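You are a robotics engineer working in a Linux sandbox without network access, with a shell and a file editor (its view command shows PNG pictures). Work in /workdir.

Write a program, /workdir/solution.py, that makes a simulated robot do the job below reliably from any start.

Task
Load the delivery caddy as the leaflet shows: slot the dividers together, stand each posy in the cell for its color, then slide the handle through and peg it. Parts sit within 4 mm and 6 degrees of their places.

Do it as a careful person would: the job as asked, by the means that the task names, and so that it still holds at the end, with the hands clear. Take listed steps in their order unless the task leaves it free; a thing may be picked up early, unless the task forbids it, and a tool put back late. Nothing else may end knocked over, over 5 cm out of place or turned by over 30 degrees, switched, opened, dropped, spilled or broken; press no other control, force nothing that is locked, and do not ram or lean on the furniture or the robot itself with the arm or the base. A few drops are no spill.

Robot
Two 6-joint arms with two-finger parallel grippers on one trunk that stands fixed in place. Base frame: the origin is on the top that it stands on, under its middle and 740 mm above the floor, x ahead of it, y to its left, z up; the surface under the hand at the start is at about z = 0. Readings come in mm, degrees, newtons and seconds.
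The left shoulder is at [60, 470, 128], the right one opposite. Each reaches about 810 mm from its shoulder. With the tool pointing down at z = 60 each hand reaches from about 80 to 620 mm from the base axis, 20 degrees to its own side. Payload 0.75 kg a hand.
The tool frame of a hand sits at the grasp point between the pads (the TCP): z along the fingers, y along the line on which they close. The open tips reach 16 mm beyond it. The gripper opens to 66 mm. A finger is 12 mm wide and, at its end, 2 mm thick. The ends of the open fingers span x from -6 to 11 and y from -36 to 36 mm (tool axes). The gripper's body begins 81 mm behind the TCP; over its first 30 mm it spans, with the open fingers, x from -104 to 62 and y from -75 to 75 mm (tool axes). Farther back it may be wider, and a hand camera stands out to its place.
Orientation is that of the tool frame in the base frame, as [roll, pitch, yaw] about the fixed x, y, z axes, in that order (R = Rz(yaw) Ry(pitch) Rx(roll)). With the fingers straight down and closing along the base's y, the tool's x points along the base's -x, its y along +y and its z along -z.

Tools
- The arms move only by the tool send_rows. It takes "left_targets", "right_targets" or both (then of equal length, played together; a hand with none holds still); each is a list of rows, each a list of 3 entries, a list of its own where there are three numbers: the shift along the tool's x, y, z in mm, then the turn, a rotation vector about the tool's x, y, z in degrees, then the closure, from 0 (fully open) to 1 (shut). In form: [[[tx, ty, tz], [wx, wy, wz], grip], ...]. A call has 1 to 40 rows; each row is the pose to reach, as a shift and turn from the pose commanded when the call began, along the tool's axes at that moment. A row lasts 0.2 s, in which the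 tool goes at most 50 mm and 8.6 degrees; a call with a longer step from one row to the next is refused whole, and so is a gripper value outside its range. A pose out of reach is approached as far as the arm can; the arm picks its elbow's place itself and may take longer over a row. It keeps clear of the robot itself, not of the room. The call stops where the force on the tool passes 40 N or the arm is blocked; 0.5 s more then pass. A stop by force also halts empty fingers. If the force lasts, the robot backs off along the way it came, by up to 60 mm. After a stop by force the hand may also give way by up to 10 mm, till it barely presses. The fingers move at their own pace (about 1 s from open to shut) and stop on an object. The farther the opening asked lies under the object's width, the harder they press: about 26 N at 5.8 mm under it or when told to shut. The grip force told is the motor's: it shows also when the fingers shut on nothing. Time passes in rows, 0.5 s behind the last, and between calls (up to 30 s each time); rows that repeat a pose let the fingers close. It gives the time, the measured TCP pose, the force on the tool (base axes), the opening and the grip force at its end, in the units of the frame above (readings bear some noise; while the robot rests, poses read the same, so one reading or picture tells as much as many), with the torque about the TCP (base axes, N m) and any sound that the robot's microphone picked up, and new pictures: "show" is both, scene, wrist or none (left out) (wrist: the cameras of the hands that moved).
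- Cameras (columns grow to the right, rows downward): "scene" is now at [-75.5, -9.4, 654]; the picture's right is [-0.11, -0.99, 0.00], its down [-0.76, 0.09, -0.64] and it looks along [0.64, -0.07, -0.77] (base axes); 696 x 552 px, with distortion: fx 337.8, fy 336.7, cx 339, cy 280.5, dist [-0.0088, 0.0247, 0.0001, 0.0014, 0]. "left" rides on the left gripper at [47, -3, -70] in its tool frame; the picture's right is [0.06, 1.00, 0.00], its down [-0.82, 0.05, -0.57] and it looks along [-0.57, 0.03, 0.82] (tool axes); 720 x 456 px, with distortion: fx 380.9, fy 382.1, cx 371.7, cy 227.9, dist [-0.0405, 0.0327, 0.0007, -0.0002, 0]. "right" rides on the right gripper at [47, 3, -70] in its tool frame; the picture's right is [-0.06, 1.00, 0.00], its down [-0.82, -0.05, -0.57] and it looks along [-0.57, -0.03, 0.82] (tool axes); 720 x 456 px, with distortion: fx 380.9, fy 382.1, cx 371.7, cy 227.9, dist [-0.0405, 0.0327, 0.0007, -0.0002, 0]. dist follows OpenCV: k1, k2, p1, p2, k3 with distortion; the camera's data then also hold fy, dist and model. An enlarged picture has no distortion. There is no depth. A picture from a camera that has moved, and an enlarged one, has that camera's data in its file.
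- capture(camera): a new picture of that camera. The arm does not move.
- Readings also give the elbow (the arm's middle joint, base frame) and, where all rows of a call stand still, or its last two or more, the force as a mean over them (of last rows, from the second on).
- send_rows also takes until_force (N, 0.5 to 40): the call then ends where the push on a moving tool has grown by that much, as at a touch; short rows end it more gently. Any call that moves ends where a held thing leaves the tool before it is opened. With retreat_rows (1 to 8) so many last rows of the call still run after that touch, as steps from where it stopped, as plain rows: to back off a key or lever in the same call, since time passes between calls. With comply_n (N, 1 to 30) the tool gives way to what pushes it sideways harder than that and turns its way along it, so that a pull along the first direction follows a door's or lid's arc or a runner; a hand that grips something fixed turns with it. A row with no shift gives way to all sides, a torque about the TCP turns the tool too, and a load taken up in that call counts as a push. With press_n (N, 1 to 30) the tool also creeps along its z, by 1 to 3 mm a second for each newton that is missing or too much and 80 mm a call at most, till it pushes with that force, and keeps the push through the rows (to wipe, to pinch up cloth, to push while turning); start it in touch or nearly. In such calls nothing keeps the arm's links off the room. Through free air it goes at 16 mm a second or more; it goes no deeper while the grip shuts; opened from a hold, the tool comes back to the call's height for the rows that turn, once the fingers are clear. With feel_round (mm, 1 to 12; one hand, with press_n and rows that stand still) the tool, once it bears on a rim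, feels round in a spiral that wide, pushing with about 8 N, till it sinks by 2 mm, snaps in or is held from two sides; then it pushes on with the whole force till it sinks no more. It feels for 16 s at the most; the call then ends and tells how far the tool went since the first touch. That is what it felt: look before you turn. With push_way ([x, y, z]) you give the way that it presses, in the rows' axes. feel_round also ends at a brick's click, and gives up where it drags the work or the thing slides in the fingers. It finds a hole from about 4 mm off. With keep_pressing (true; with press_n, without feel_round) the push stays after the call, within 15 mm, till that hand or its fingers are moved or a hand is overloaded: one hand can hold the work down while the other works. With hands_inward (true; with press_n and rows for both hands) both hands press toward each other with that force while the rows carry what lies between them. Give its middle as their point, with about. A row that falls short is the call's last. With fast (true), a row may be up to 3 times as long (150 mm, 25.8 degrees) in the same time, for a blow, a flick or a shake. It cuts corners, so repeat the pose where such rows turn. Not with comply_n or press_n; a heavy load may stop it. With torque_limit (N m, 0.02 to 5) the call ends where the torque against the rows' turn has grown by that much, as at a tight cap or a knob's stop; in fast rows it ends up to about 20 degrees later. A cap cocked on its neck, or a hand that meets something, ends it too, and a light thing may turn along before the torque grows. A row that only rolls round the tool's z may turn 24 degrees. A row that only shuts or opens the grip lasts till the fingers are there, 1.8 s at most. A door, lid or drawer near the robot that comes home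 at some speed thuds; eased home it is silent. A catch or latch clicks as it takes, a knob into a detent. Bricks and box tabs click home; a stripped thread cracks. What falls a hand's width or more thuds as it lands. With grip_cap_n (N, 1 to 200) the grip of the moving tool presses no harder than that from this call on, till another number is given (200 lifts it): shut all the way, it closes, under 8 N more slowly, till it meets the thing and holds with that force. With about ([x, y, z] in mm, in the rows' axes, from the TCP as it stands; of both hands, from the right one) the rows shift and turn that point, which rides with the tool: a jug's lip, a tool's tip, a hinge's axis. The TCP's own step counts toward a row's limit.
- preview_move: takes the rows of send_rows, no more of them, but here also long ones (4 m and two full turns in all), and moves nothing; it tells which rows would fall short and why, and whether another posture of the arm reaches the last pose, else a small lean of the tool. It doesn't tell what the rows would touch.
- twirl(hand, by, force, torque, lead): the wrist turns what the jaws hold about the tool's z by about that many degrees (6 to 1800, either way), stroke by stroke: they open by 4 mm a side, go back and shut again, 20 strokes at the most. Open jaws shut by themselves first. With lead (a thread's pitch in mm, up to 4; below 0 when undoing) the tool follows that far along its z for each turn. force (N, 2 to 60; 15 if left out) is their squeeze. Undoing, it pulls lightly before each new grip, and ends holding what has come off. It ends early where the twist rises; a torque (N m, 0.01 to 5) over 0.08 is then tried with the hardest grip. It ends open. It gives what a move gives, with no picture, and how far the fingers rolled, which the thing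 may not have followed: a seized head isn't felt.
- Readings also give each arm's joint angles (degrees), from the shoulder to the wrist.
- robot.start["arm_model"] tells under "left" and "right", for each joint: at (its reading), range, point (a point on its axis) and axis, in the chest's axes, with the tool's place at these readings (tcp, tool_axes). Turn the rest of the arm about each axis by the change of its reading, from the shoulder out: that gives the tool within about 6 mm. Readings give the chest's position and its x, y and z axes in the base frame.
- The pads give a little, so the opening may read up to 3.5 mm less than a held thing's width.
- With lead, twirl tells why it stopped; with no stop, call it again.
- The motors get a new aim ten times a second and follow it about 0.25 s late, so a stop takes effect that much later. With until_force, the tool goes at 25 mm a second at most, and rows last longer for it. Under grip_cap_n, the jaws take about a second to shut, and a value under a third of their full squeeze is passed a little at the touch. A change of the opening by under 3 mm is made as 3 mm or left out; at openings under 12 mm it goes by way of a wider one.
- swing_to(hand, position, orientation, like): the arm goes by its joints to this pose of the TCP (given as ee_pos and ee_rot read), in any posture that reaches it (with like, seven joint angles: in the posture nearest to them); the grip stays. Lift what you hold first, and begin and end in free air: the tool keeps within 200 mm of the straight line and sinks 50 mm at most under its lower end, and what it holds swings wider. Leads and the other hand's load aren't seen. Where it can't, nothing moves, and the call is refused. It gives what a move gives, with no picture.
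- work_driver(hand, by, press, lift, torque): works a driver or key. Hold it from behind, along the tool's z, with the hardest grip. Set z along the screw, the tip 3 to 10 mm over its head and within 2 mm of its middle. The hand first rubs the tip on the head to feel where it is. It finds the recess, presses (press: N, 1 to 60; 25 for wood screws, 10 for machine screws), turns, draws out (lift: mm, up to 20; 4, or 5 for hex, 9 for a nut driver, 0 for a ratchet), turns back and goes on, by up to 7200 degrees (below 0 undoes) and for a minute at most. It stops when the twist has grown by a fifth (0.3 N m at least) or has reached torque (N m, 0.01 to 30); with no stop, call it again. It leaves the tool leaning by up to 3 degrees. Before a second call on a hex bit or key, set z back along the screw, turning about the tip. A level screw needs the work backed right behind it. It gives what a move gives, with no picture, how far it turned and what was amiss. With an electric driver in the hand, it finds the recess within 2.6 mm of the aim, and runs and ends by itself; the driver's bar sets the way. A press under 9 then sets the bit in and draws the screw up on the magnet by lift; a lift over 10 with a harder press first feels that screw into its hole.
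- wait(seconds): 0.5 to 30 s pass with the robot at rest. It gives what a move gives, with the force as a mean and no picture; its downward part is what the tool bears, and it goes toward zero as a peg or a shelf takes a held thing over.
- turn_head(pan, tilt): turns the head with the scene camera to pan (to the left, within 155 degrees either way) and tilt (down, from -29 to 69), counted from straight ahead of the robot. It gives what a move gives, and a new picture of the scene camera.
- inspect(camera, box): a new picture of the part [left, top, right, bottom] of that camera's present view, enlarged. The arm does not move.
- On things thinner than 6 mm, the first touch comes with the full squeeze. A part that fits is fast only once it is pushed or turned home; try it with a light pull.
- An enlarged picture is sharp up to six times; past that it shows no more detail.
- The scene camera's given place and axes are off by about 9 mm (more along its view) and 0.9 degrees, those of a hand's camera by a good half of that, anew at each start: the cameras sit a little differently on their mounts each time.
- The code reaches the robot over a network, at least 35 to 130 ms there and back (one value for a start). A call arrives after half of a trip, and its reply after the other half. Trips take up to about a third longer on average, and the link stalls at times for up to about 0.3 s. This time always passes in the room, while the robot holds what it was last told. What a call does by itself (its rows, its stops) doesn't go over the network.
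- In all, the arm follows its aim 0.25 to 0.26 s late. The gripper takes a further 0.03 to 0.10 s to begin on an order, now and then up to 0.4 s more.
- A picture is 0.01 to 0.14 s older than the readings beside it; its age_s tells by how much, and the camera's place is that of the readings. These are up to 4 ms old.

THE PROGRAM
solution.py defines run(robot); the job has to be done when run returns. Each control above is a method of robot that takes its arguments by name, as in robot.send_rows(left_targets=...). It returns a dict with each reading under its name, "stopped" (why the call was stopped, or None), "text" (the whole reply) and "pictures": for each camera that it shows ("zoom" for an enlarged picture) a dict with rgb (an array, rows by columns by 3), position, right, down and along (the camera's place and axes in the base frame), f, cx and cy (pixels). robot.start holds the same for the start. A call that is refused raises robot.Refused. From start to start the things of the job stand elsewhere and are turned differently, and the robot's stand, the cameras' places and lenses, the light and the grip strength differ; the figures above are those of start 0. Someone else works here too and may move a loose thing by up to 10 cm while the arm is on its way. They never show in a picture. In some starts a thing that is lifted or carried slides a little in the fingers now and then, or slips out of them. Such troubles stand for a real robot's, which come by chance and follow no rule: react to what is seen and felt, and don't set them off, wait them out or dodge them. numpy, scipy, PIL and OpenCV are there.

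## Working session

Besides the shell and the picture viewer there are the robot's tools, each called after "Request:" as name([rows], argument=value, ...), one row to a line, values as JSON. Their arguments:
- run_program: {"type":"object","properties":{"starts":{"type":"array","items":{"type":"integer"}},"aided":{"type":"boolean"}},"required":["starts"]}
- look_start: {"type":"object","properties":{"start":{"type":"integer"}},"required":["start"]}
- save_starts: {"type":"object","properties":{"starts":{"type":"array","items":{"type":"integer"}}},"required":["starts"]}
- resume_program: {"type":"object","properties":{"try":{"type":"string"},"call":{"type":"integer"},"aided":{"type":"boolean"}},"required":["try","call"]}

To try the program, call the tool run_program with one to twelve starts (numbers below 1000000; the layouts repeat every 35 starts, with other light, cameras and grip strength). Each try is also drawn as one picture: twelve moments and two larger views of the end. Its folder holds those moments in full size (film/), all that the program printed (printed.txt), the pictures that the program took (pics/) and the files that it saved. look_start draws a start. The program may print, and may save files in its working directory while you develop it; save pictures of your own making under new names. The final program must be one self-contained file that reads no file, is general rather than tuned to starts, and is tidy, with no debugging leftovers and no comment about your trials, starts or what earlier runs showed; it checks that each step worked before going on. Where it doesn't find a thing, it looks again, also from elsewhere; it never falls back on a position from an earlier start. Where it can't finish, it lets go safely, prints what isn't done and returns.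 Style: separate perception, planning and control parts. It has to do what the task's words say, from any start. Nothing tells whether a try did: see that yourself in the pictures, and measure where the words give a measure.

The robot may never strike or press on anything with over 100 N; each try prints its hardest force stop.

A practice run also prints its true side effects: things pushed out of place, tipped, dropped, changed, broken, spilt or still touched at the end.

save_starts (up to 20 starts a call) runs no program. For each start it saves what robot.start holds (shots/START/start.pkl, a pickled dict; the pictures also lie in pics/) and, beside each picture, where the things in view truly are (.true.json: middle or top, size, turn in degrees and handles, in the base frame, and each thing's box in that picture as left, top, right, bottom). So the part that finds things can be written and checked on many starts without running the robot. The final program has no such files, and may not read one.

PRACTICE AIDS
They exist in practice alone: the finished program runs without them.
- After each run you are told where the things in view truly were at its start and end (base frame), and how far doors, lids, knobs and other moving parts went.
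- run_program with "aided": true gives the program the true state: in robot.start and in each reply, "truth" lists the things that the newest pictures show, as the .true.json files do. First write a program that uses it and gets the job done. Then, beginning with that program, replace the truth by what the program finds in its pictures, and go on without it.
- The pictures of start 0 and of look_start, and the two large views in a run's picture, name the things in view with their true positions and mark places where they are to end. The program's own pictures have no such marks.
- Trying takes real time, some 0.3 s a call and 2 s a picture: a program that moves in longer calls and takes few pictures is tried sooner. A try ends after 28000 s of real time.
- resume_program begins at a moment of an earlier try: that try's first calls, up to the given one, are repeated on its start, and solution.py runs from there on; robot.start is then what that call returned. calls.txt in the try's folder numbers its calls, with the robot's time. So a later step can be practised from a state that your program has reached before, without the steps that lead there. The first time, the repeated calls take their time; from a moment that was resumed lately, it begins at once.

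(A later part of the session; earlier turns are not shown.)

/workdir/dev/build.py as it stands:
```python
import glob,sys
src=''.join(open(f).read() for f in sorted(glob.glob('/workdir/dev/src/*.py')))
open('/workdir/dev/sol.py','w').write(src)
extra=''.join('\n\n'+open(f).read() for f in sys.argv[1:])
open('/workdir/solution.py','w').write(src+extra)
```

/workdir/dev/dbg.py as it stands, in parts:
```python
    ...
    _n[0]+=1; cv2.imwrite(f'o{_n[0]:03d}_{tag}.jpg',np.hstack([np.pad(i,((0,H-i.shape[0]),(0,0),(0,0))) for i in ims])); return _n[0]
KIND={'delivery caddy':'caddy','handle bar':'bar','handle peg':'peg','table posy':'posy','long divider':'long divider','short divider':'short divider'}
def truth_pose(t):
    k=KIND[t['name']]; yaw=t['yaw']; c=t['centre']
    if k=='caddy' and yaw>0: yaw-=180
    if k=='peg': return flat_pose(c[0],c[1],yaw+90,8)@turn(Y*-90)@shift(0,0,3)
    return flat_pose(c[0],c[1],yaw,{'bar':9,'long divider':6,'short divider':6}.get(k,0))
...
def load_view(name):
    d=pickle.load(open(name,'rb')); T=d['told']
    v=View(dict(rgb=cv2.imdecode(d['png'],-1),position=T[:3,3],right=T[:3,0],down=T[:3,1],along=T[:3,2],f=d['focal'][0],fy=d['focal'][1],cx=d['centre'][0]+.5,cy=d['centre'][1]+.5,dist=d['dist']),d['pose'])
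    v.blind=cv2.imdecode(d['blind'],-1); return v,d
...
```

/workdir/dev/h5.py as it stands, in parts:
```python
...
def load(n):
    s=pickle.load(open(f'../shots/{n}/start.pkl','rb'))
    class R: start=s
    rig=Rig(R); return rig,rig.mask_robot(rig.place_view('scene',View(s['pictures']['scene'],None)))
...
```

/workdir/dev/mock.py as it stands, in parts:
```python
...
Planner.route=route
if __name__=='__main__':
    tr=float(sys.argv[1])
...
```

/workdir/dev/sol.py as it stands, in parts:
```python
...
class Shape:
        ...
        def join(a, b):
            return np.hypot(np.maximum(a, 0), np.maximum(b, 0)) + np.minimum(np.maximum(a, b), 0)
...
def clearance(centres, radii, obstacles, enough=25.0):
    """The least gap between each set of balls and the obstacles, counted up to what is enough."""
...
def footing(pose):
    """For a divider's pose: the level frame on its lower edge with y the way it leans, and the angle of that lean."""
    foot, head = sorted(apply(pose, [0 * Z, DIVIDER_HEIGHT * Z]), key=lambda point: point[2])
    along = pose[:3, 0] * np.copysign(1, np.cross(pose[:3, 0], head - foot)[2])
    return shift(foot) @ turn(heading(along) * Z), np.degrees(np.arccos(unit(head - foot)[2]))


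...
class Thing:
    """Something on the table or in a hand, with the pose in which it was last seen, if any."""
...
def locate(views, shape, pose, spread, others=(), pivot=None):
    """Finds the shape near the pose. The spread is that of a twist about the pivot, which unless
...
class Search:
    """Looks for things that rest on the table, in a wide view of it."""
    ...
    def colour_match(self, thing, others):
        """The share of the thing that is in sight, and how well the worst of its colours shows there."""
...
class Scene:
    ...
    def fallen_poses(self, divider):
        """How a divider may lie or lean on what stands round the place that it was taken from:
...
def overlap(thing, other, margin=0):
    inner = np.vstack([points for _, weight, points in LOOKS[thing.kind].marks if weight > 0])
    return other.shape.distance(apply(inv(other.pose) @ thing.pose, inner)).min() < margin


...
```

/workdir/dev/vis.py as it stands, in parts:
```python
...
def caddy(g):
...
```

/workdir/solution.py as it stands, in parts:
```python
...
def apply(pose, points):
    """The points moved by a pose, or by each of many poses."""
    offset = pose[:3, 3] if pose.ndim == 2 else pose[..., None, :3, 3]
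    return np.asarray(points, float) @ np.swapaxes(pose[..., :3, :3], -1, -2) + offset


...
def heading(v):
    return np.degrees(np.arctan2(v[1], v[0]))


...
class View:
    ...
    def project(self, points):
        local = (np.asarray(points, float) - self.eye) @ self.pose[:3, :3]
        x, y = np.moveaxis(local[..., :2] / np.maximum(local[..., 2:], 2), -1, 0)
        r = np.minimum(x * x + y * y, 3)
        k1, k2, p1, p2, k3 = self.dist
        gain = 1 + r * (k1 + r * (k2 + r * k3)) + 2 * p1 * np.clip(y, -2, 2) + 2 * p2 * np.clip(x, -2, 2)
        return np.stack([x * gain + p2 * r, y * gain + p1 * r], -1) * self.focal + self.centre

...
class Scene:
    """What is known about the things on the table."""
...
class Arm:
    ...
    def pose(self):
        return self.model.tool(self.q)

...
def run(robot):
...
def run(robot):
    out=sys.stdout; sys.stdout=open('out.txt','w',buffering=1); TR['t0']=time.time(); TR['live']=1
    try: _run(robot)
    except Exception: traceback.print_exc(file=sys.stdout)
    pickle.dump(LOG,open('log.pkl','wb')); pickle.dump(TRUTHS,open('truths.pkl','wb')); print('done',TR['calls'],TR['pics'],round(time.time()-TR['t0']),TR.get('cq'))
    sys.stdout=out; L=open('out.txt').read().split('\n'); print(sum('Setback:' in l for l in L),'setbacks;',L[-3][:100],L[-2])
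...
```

View /workdir/dev/m.png

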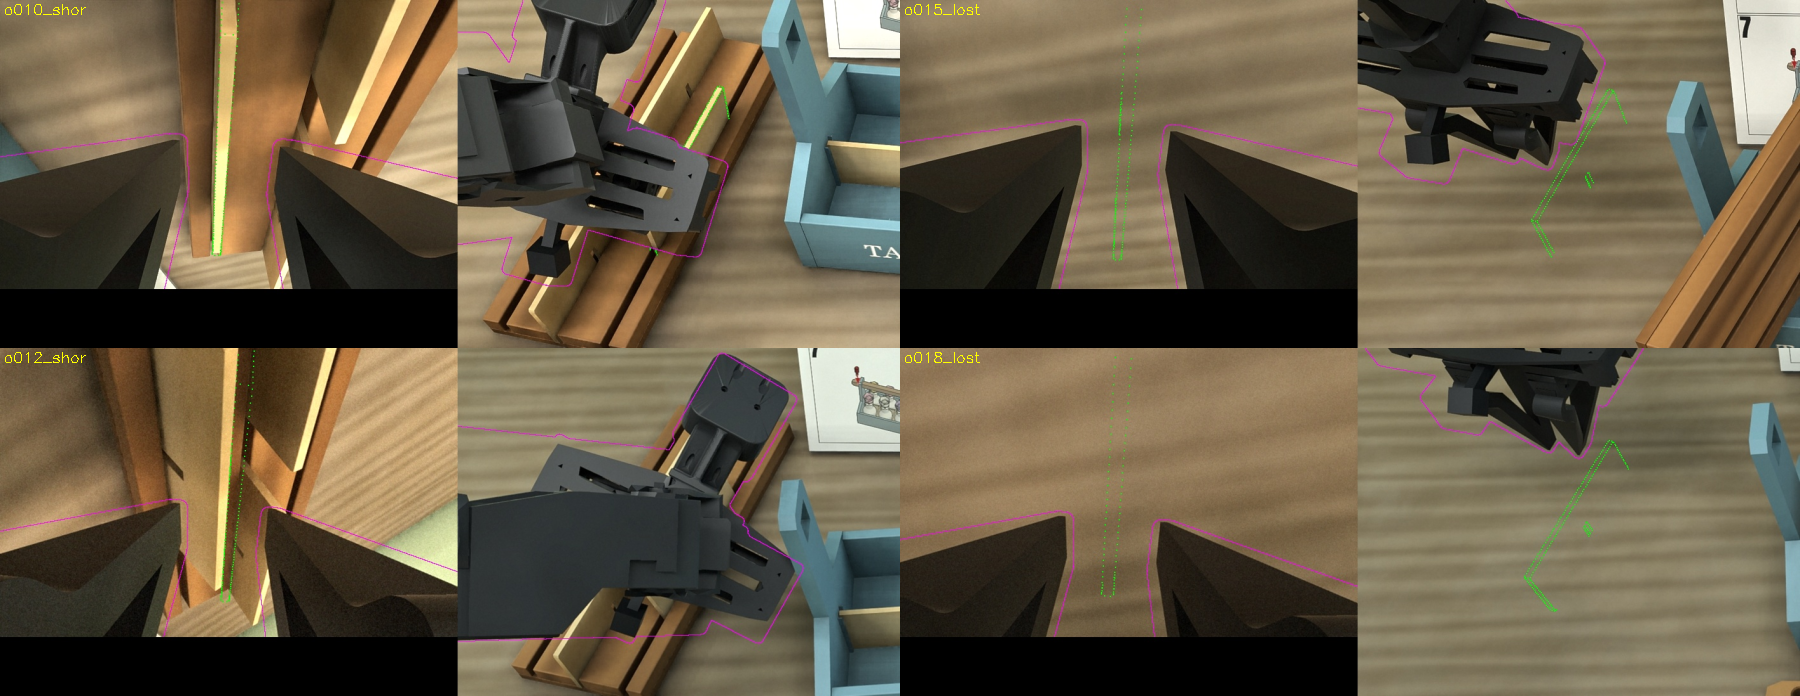

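```bash
cd /workdir/dev && python3 build.py dbg.py && python3 - <<'E'
import pickle,glob
d=pickle.load(open('/workdir/runs/043_start446/seek4.pkl','rb')); print([t for t in d['truth'] if t['name']=='long divider'])
d=pickle.load(open('/workdir/runs/043_start449/seek4.pkl','rb')); print([t for t in d['truth'] if t['name']=='long divider'])
E
cat > w3.py <<'E'
from data import *
import solution as S
def cases(pat):
    for f in sorted(glob.glob(f'/workdir/runs/{pat}/seek*.pkl'),key=lambda f:(f.split('/')[3],int(f.split('seek')[1][:-4]))):
        d=pickle.load(open(f,'rb')); run=f.split('/')[3]
        lost=[i for i in range(14,18) if d['before'][i] is None and d['taken'][i] is not None and d['carrier'][i] is None]
        if not lost or d['before'][1] is None or max(d['views'])>=40: continue
        sc=Scene(None)
        for t,p,tk,c,s in zip(sc.kit,d['before'],d['taken'],d['carrier'],d['seat']): t.pose,t.taken_from,t.carrier,t.seat=p,tk,None if c is None else sc.kit[c],s
        dv=sc.kit[lost[0]]; tc=next((t for t in d['truth'] if t['name']=='delivery caddy'),None)
        if tc is None or sc.caddy.pose is None: continue
        W=sc.caddy.pose@inv(truth_pose(tc)); mids=[apply(t.pose,22*Z) for t in sc.things if t.kind==dv.kind]+[np.full(3,1e4)]
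        tr=[apply(W,t['centre']) for t in d['truth'] if t['name']==dv.kind]
        if not tr: continue
        true=max(tr,key=lambda c:min(norm(c-m) for m in mids))
        yield run[:3]+'_'+run.split('start')[1]+':'+str(d['views'][-1]),sc,dv,[load_view(f'/workdir/runs/{run}/view{n}.pkl')[0] for n in d['views']],true
def show(dv,p): rel=inv(dv.taken_from)@p; return np.r_[apply(rel,22*Z),heading(rel[1:3,1])].round(0)
if __name__=='__main__':
  ims=[]
  for name,sc,dv,views,true in cases(sys.argv[1]):
    print(name,dv,apply(inv(dv.taken_from),true).round(0),len(views))
    row=[]
    for v in (views[0],views[-1]):
        im=v.rgb[...,::-1]
        if im.shape[1]>800: c=v.project(true).astype(int); im=np.pad(im,((200,200),(200,200),(0,0)))[c[1]+50:c[1]+350,c[0]+90:c[0]+310]
        row.append(cv2.resize(im,(im.shape[1]*300//im.shape[0],300)))
    im=np.hstack(row); im=np.pad(im,((0,0),(0,max(0,700-im.shape[1])),(0,0)))[:,:700].copy(); cv2.putText(im,name+str(apply(inv(dv.taken_from),true).round(0)),(3,14),0,.5,(0,255,255)); ims.append(im)
  ims+=[0*ims[0]]*(-len(ims)%3); cv2.imwrite('a.png',np.vstack([np.hstack(ims[i:i+3]) for i in range(0,len(ims),3)]))
E
python3 w3.py '043*'
```

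```text
[{'name': 'long divider', 'centre': [389.0, 372.0, 11.0], 'size': [251.0, 4.0, 44.0], 'yaw': 0.0, 'tilt': 118, 'foot_top_z': [-1.0, 23.0]}]
[{'name': 'long divider', 'centre': [399.0, 327.0, 40.0], 'size': [251.0, 4.0, 44.0], 'yaw': 0.0, 'tilt': 0, 'foot_top_z': [18.0, 62.0]}]
043_440:4 short divider [ 1. -2. 22.] 3
043_441:4 long divider [-0.  1. 22.] 3
043_442:4 short divider [ 2. 33. 14.] 3
043_443:4 long divider [-4.  2. 22.] 3
043_444:4 long divider [  2. -12.  14.] 3
043_444:7 long divider [  2. -12.  14.] 3
043_444:11 short divider [ -62. -290.   11.] 3
043_445:4 long divider [ 3. -0. 22.] 3
043_445:7 short divider [-10.   3.  23.] 3
043_446:4 long divider [ 2. 31.  5.] 3
043_447:4 short divider [  5. -13.  15.] 3
043_448:4 long divider [-2.  0. 23.] 3
043_448:7 short divider [-3. -0. 23.] 3
043_448:8 short divider [-3. -0. 23.] 1
043_449:4 long divider [-1. -4. 34.] 3
043_451:4 long divider [ 1. -2. 22.] 3
```

View /workdir/dev/a.png

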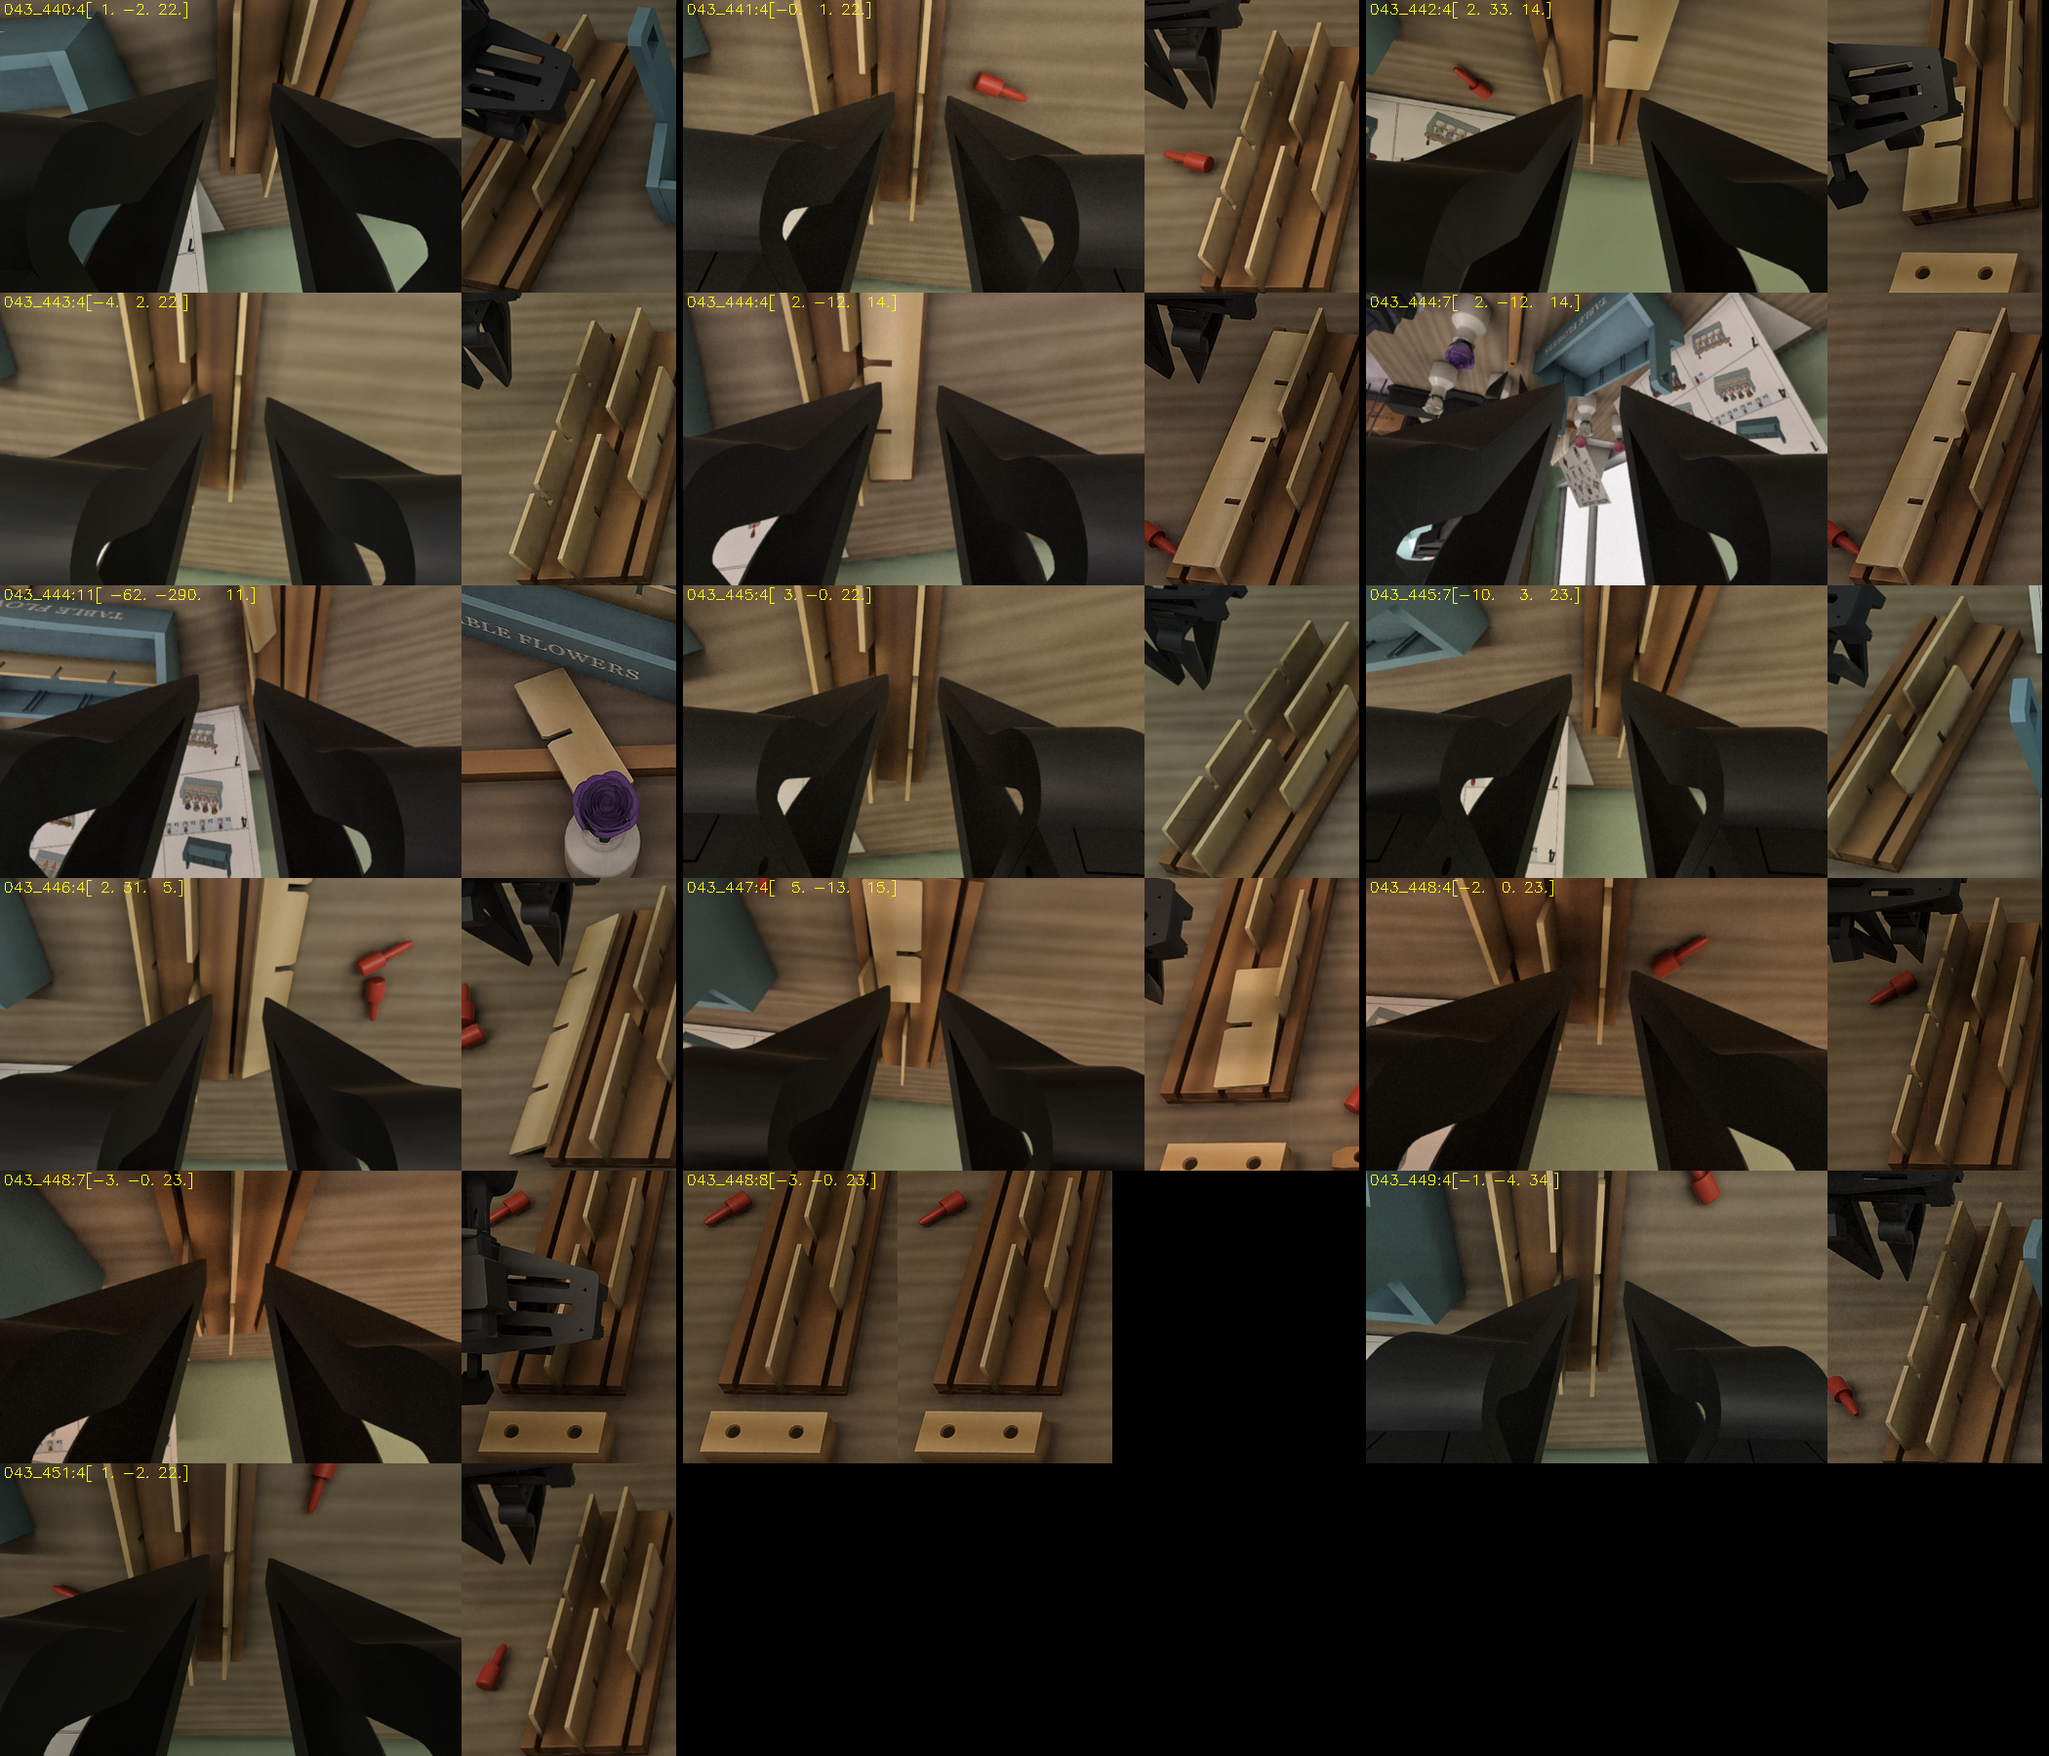

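```bash
cd /workdir/dev && cat > w4.py <<'E'
from w3 import *
from multiprocessing import Pool
def work(c):
    name,sc,dv,views,true=c; ses=[Search(v) for v in views]; out=[]
    for p in sc.fallen_poses(dv):
        if p[2,2]<-0.8: continue
        r=dict(h=show(dv,p))
        for key,vs in (('p',views[-1:]),('j',views)):
            f=locate(vs,dv.shape,p,(5,2.5,1,2.5,0.7,1.5),sc.things,footing(p)[0]); t=Thing(dv.kind,f.pose)
            b=dv.shape.balls
            r[key]=dict(s=show(dv,f.pose),merit=f.merit,n=f.count,share=f.share,cm=[s.colour_match(t,sc.things) for s in ses],ov=any(overlap(t,o) for o in sc.things),gap=clearance(apply(f.pose,b[:,:3]),b[:,3],sc.things))
        out.append(r)
    return name,str(dv),apply(inv(dv.taken_from),true),out
if __name__=='__main__':
    cv2.setNumThreads(0)
    with Pool(2) as P: R=P.map(work,list(cases(sys.argv[1])),1)
    pickle.dump(R,open('w4.pkl','wb'))
    for name,k,true,out in R:
        print(name,k,true.round(0),len(out))
        for key in 'pj':
            print('  ',key,' | '.join(f"{r[key]['s']} {r[key]['merit']:.2f} n{r[key]['n']} c{r[key]['cm'][-1][1]:.1f}{' OV'*int(r[key]['ov'])}" for r in sorted(out,key=lambda r:-r[key]['merit'])[:4]))
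E
time OMP_NUM_THREADS=1 python3 w4.py '043*' | tr -s ' '
```

```text
043_440:4 short divider [ 1. -2. 22.] 92
 p [-1. 61. 27. 36.] 0.92 n121 c0.0 | [ 2. -2. 20. 3.] 0.85 n158 c0.5 | [ 2. -2. 26. 13.] 0.82 n169 c0.6 | [ -0. -28. 14. 30.] 0.82 n243 c0.0
 j [ 2. -1. 21. 6.] 0.94 n444 c0.5 | [ 3. 0. 23. 12.] 0.76 n367 c0.4 OV | [ 2. 16. 24. 121.] 0.64 n266 c0.5 | [ -8. 55. 18. -114.] 0.64 n118 c0.0
043_441:4 long divider [-0. 1. 22.] 110
 p [ 5. 7. 16. -1.] 0.90 n345 c0.6 OV | [-0. 2. 23. -1.] 0.90 n359 c0.6 OV | [ -0. -90. 15. 22.] 0.89 n362 c0.0 OV | [-5. -3. 27. -9.] 0.88 n361 c0.8 OV
 j [-0. 2. 21. -3.] 0.92 n798 c0.7 | [ 0. 3. 21. -1.] 0.92 n787 c0.7 OV | [ -2. -1. 22. -12.] 0.86 n735 c0.8 OV | [ -1. -11. 27. 127.] 0.72 n562 c0.6
043_442:4 short divider [ 2. 33. 14.] 91
 p [ -0. -56. 30. 18.] 0.94 n221 c0.0 | [ 0. -51. 15. 17.] 0.93 n182 c0.0 OV | [ 1. -4. 27. 22.] 0.89 n199 c0.0 | [ 5. 34. 11. -90.] 0.84 n112 c0.8
 j [ 4. 33. 13. -90.] 0.91 n416 c0.8 | [ 4. 33. 12. -90.] 0.91 n415 c0.8 | [ 4. 34. 12. -91.] 0.88 n404 c0.8 | [ 4. 33. 13. -90.] 0.88 n433 c0.8
043_443:4 long divider [-4. 2. 22.] 86
 p [-4. 2. 22. -3.] 0.88 n358 c0.7 | [-6. 4. 26. 9.] 0.84 n332 c0.6 | [ 2. -90. 14. 29.] 0.83 n319 c0.0 OV | [ -4. -32. 30. 20.] 0.80 n254 c0.5
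 j [-5. 2. 22. -5.] 0.94 n803 c0.8 | [ -0. -31. 28. 21.] 0.73 n434 c0.0 OV | [ -5. -9. 26. -47.] 0.71 n606 c0.8 | [-1. 18. 4. 64.] 0.69 n524 c0.5
043_444:4 long divider [ 2. -12. 14.] 97
 p [ 2. -10. 12. 90.] 0.92 n194 c0.6 | [ 3. -10. 11. 90.] 0.92 n193 c0.6 OV | [ 1. -92. 15. 19.] 0.90 n473 c0.0 | [ 2. -10. 13. 90.] 0.90 n197 c0.6
 j [ 2. -10. 13. 89.] 0.86 n390 c0.6 | [ 2. -11. 13. 89.] 0.86 n391 c0.6 | [ 2. -11. 13. 89.] 0.86 n393 c0.6 | [ 2. -11. 14. 103.] 0.74 n354 c0.5 OV
043_444:7 long divider [ 2. -12. 14.] 97
 p [ 3. -10. 11. 90.] 0.91 n193 c0.5 OV | [ -3. -90. 15. 24.] 0.90 n358 c0.0 OV | [ 2. -10. 12. 90.] 0.90 n192 c0.4 | [ -1. -92. 15. 19.] 0.90 n473 c0.0
 j [ 3. -10. 11. 90.] 0.91 n193 c0.5 OV | [ 2. -10. 12. 90.] 0.90 n192 c0.4 | [ 2. -10. 13. 90.] 0.89 n195 c0.4 | [ -1. -92. 15. 19.] 0.86 n521 c0.0
043_444:11 short divider [ -62. -290. 11.] 83
 p [ 11. -26. 29. 34.] 0.93 n263 c0.6 | [-0. -7. 26. 25.] 0.93 n210 c0.0 | [ -2. -60. 30. 23.] 0.91 n268 c0.0 | [ -2. -54. 15. 21.] 0.87 n189 c0.0 OV
 j [ 11. -26. 29. 34.] 0.94 n388 c0.6 | [-3. -7. 26. 25.] 0.73 n229 c0.0 | [ 2. -56. 15. 18.] 0.72 n250 c0.0 OV | [ 2. -48. 31. 24.] 0.70 n269 c0.0
043_445:4 long divider [ 3. -0. 22.] 102
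 p [-1. -7. 29. -3.] 0.88 n367 c0.6 | [ 1. -2. 30. 11.] 0.85 n463 c0.7 | [ 2. -30. 30. 27.] 0.81 n246 c0.0 OV | [ -6. -33. 46. -133.] 0.78 n402 c0.4
 j [ -1. -29. 28. 27.] 0.79 n494 c0.0 OV | [ -1. -35. 46. 43.] 0.74 n712 c0.3 | [ 6. -34. 46. -136.] 0.73 n675 c0.3 | [ -6. -33. 32. 3.] 0.72 n504 c0.0
043_445:7 short divider [-10. 3. 23.] 82
 p [ 1. 60. 29. 37.] 0.95 n242 c0.0 | [ 0. 20. 29. 35.] 0.89 n263 c0.0 | [ 1. 21. 29. -145.] 0.86 n233 c0.0 | [-4. 47. 32. 15.] 0.82 n136 c0.0
 j [-4. 84. 7. 52.] 0.68 n245 c0.0 OV | [ -8. 29. 51. -67.] 0.65 n423 c0.5 | [ 6. 18. 29. -140.] 0.65 n441 c0.4 | [ -8. 16. 27. -43.] 0.64 n387 c0.8
043_446:4 long divider [ 2. 31. 5.] 96
 p [ 0. 31. 6. -118.] 0.94 n504 c0.6 | [-5. -8. 26. 28.] 0.91 n509 c0.0 | [ -6. 25. 14. -114.] 0.91 n488 c0.6 | [ -3. -90. 15. 22.] 0.88 n371 c0.1 OV
 j [ 0. 31. 6. -118.] 0.89 n764 c0.6 | [ 1. 30. 2. -108.] 0.75 n422 c0.6 | [ -7. 23. 16. -115.] 0.70 n626 c0.6 | [ 1. 32. 5. 62.] 0.69 n619 c0.6
043_447:4 short divider [ 5. -13. 15.] 96
 p [ 0. 28. 27. 29.] 0.95 n271 c0.0 | [ -0. -54. 16. 22.] 0.94 n194 c0.0 OV | [ 6. -11. 12. 92.] 0.81 n154 c0.6 OV | [ 1. -58. 16. 14.] 0.81 n232 c0.1
 j [ 5. -12. 14. 90.] 0.92 n451 c0.7 | [ 5. -12. 14. 90.] 0.90 n447 c0.7 | [ 5. -12. 14. 90.] 0.89 n444 c0.7 | [ 5. -12. 14. -89.] 0.82 n424 c0.7
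043_448:4 long divider [-2. 0. 23.] 126
 p [ 3. 3. 16. 1.] 0.92 n303 c0.5 OV | [-2. -0. 23. 0.] 0.91 n308 c0.5 | [ 1. 15. 13. 26.] 0.89 n605 c0.6 | [ -6. -91. 16. 15.] 0.87 n456 c0.2 OV
 j [-1. 1. 21. 1.] 0.94 n735 c0.5 | [ -2. -4. 22. -12.] 0.84 n668 c0.8 OV | [ 1. 5. 18. 0.] 0.74 n576 c0.7 OV | [ -1. -13. 26. 129.] 0.73 n505 c0.4
043_448:7 short divider [-3. -0. 23.] 89
 p [ -1. -59. 31. 19.] 0.94 n219 c0.1 | [ -3. -60. 16. 18.] 0.84 n195 c0.0 | [ -0. -37. 47. 21.] 0.81 n135 c0.7 | [-3. -1. 23. -0.] 0.80 n85 c0.3 OV
 j [-3. -1. 22. -2.] 0.90 n374 c0.5 OV | [ 0. -17. 14. -86.] 0.71 n308 c0.3 | [ -4. -59. 32. 19.] 0.70 n327 c0.0 | [ -4. -17. 16. 105.] 0.70 n316 c0.4 OV
043_448:8 short divider [-3. -0. 23.] 82
 p [ 5. -55. 16. 15.] 0.93 n258 c0.0 | [-2. 27. 31. 24.] 0.93 n212 c0.0 | [ 1. -54. 16. 19.] 0.92 n182 c0.0 OV | [ 2. -48. 34. 19.] 0.78 n216 c0.0
 j [ 5. -55. 16. 15.] 0.93 n258 c0.0 | [-2. 27. 31. 24.] 0.93 n212 c0.0 | [ 1. -54. 16. 19.] 0.92 n182 c0.0 OV | [ 2. -48. 34. 19.] 0.78 n216 c0.0
043_449:4 long divider [-1. -4. 34.] 100
 p [ 7. 2. 22. -1.] 0.91 n361 c0.7 | [ 5. -28. 29. 27.] 0.87 n439 c0.0 OV | [ -0. -32. 30. 19.] 0.84 n269 c0.5 | [ 4. -3. 26. -11.] 0.80 n330 c0.7 OV
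 j [-0. -4. 29. -8.] 0.71 n686 c0.7 | [ -5. -31. 28. 19.] 0.70 n441 c0.3 OV | [ -0. -21. 27. 40.] 0.69 n455 c0.0 | [ 1. 2. 25. 3.] 0.68 n725 c0.6 OV
043_451:4 long divider [ 1. -2. 22.] 105
 p [ 1. -3. 23. 5.] 0.91 n349 c0.5 | [ -8. -91. 15. 17.] 0.88 n460 c0.1 OV | [ -1. -90. 16. 21.] 0.86 n347 c0.0 OV | [ -2. -95. 30. 21.] 0.81 n352 c0.0
 j [ 2. -2. 22. 6.] 0.81 n697 c0.5 | [ 2. 4. 24. 24.] 0.78 n761 c0.8 OV | [ -0. -18. 19. 114.] 0.74 n334 c0.4 | [ -1. -17. 25. 134.] 0.69 n484 c0.4
real	3m5.601s
user	5m59.533s
sys	0m2.283s
```

```bash
cd /workdir; md5sum solution.py dev/v4_clean.py; wc -l solution.py dev/v4_clean.py dev/src/*.py dev/src_v4/*.py; ls runs | tail -15
```

```text
71a7bd798d1e4cad0f71699c93a8778e  solution.py
43ba4e1a5a6a72b9669b28dbf21dcb1f  dev/v4_clean.py
  2301 solution.py
  2172 dev/v4_clean.py
   219 dev/src/a_geometry.py
   137 dev/src/b_kit.py
   138 dev/src/c_robot.py
   215 dev/src/d_vision.py
    47 dev/src/e_calib.py
    67 dev/src/f_detect.py
   136 dev/src/f_find.py
   250 dev/src/f_scene.py
   452 dev/src/g_plan.py
   249 dev/src/h_control.py
   357 dev/src/i_job.py
   204 dev/src_v4/a_geometry.py
   130 dev/src_v4/b_kit.py
   138 dev/src_v4/c_robot.py
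   215 dev/src_v4/d_vision.py
    47 dev/src_v4/e_calib.py
    67 dev/src_v4/f_detect.py
   136 dev/src_v4/f_find.py
   230 dev/src_v4/f_scene.py
   429 dev/src_v4/g_plan.py
   249 dev/src_v4/h_control.py
   327 dev/src_v4/i_job.py
  8912 total
042_start2052
042_start2053
042_start2054
043_start440
043_start441
043_start442
043_start443
043_start444
043_start445
043_start446
043_start447
043_start448
043_start449
043_start450
043_start451
```

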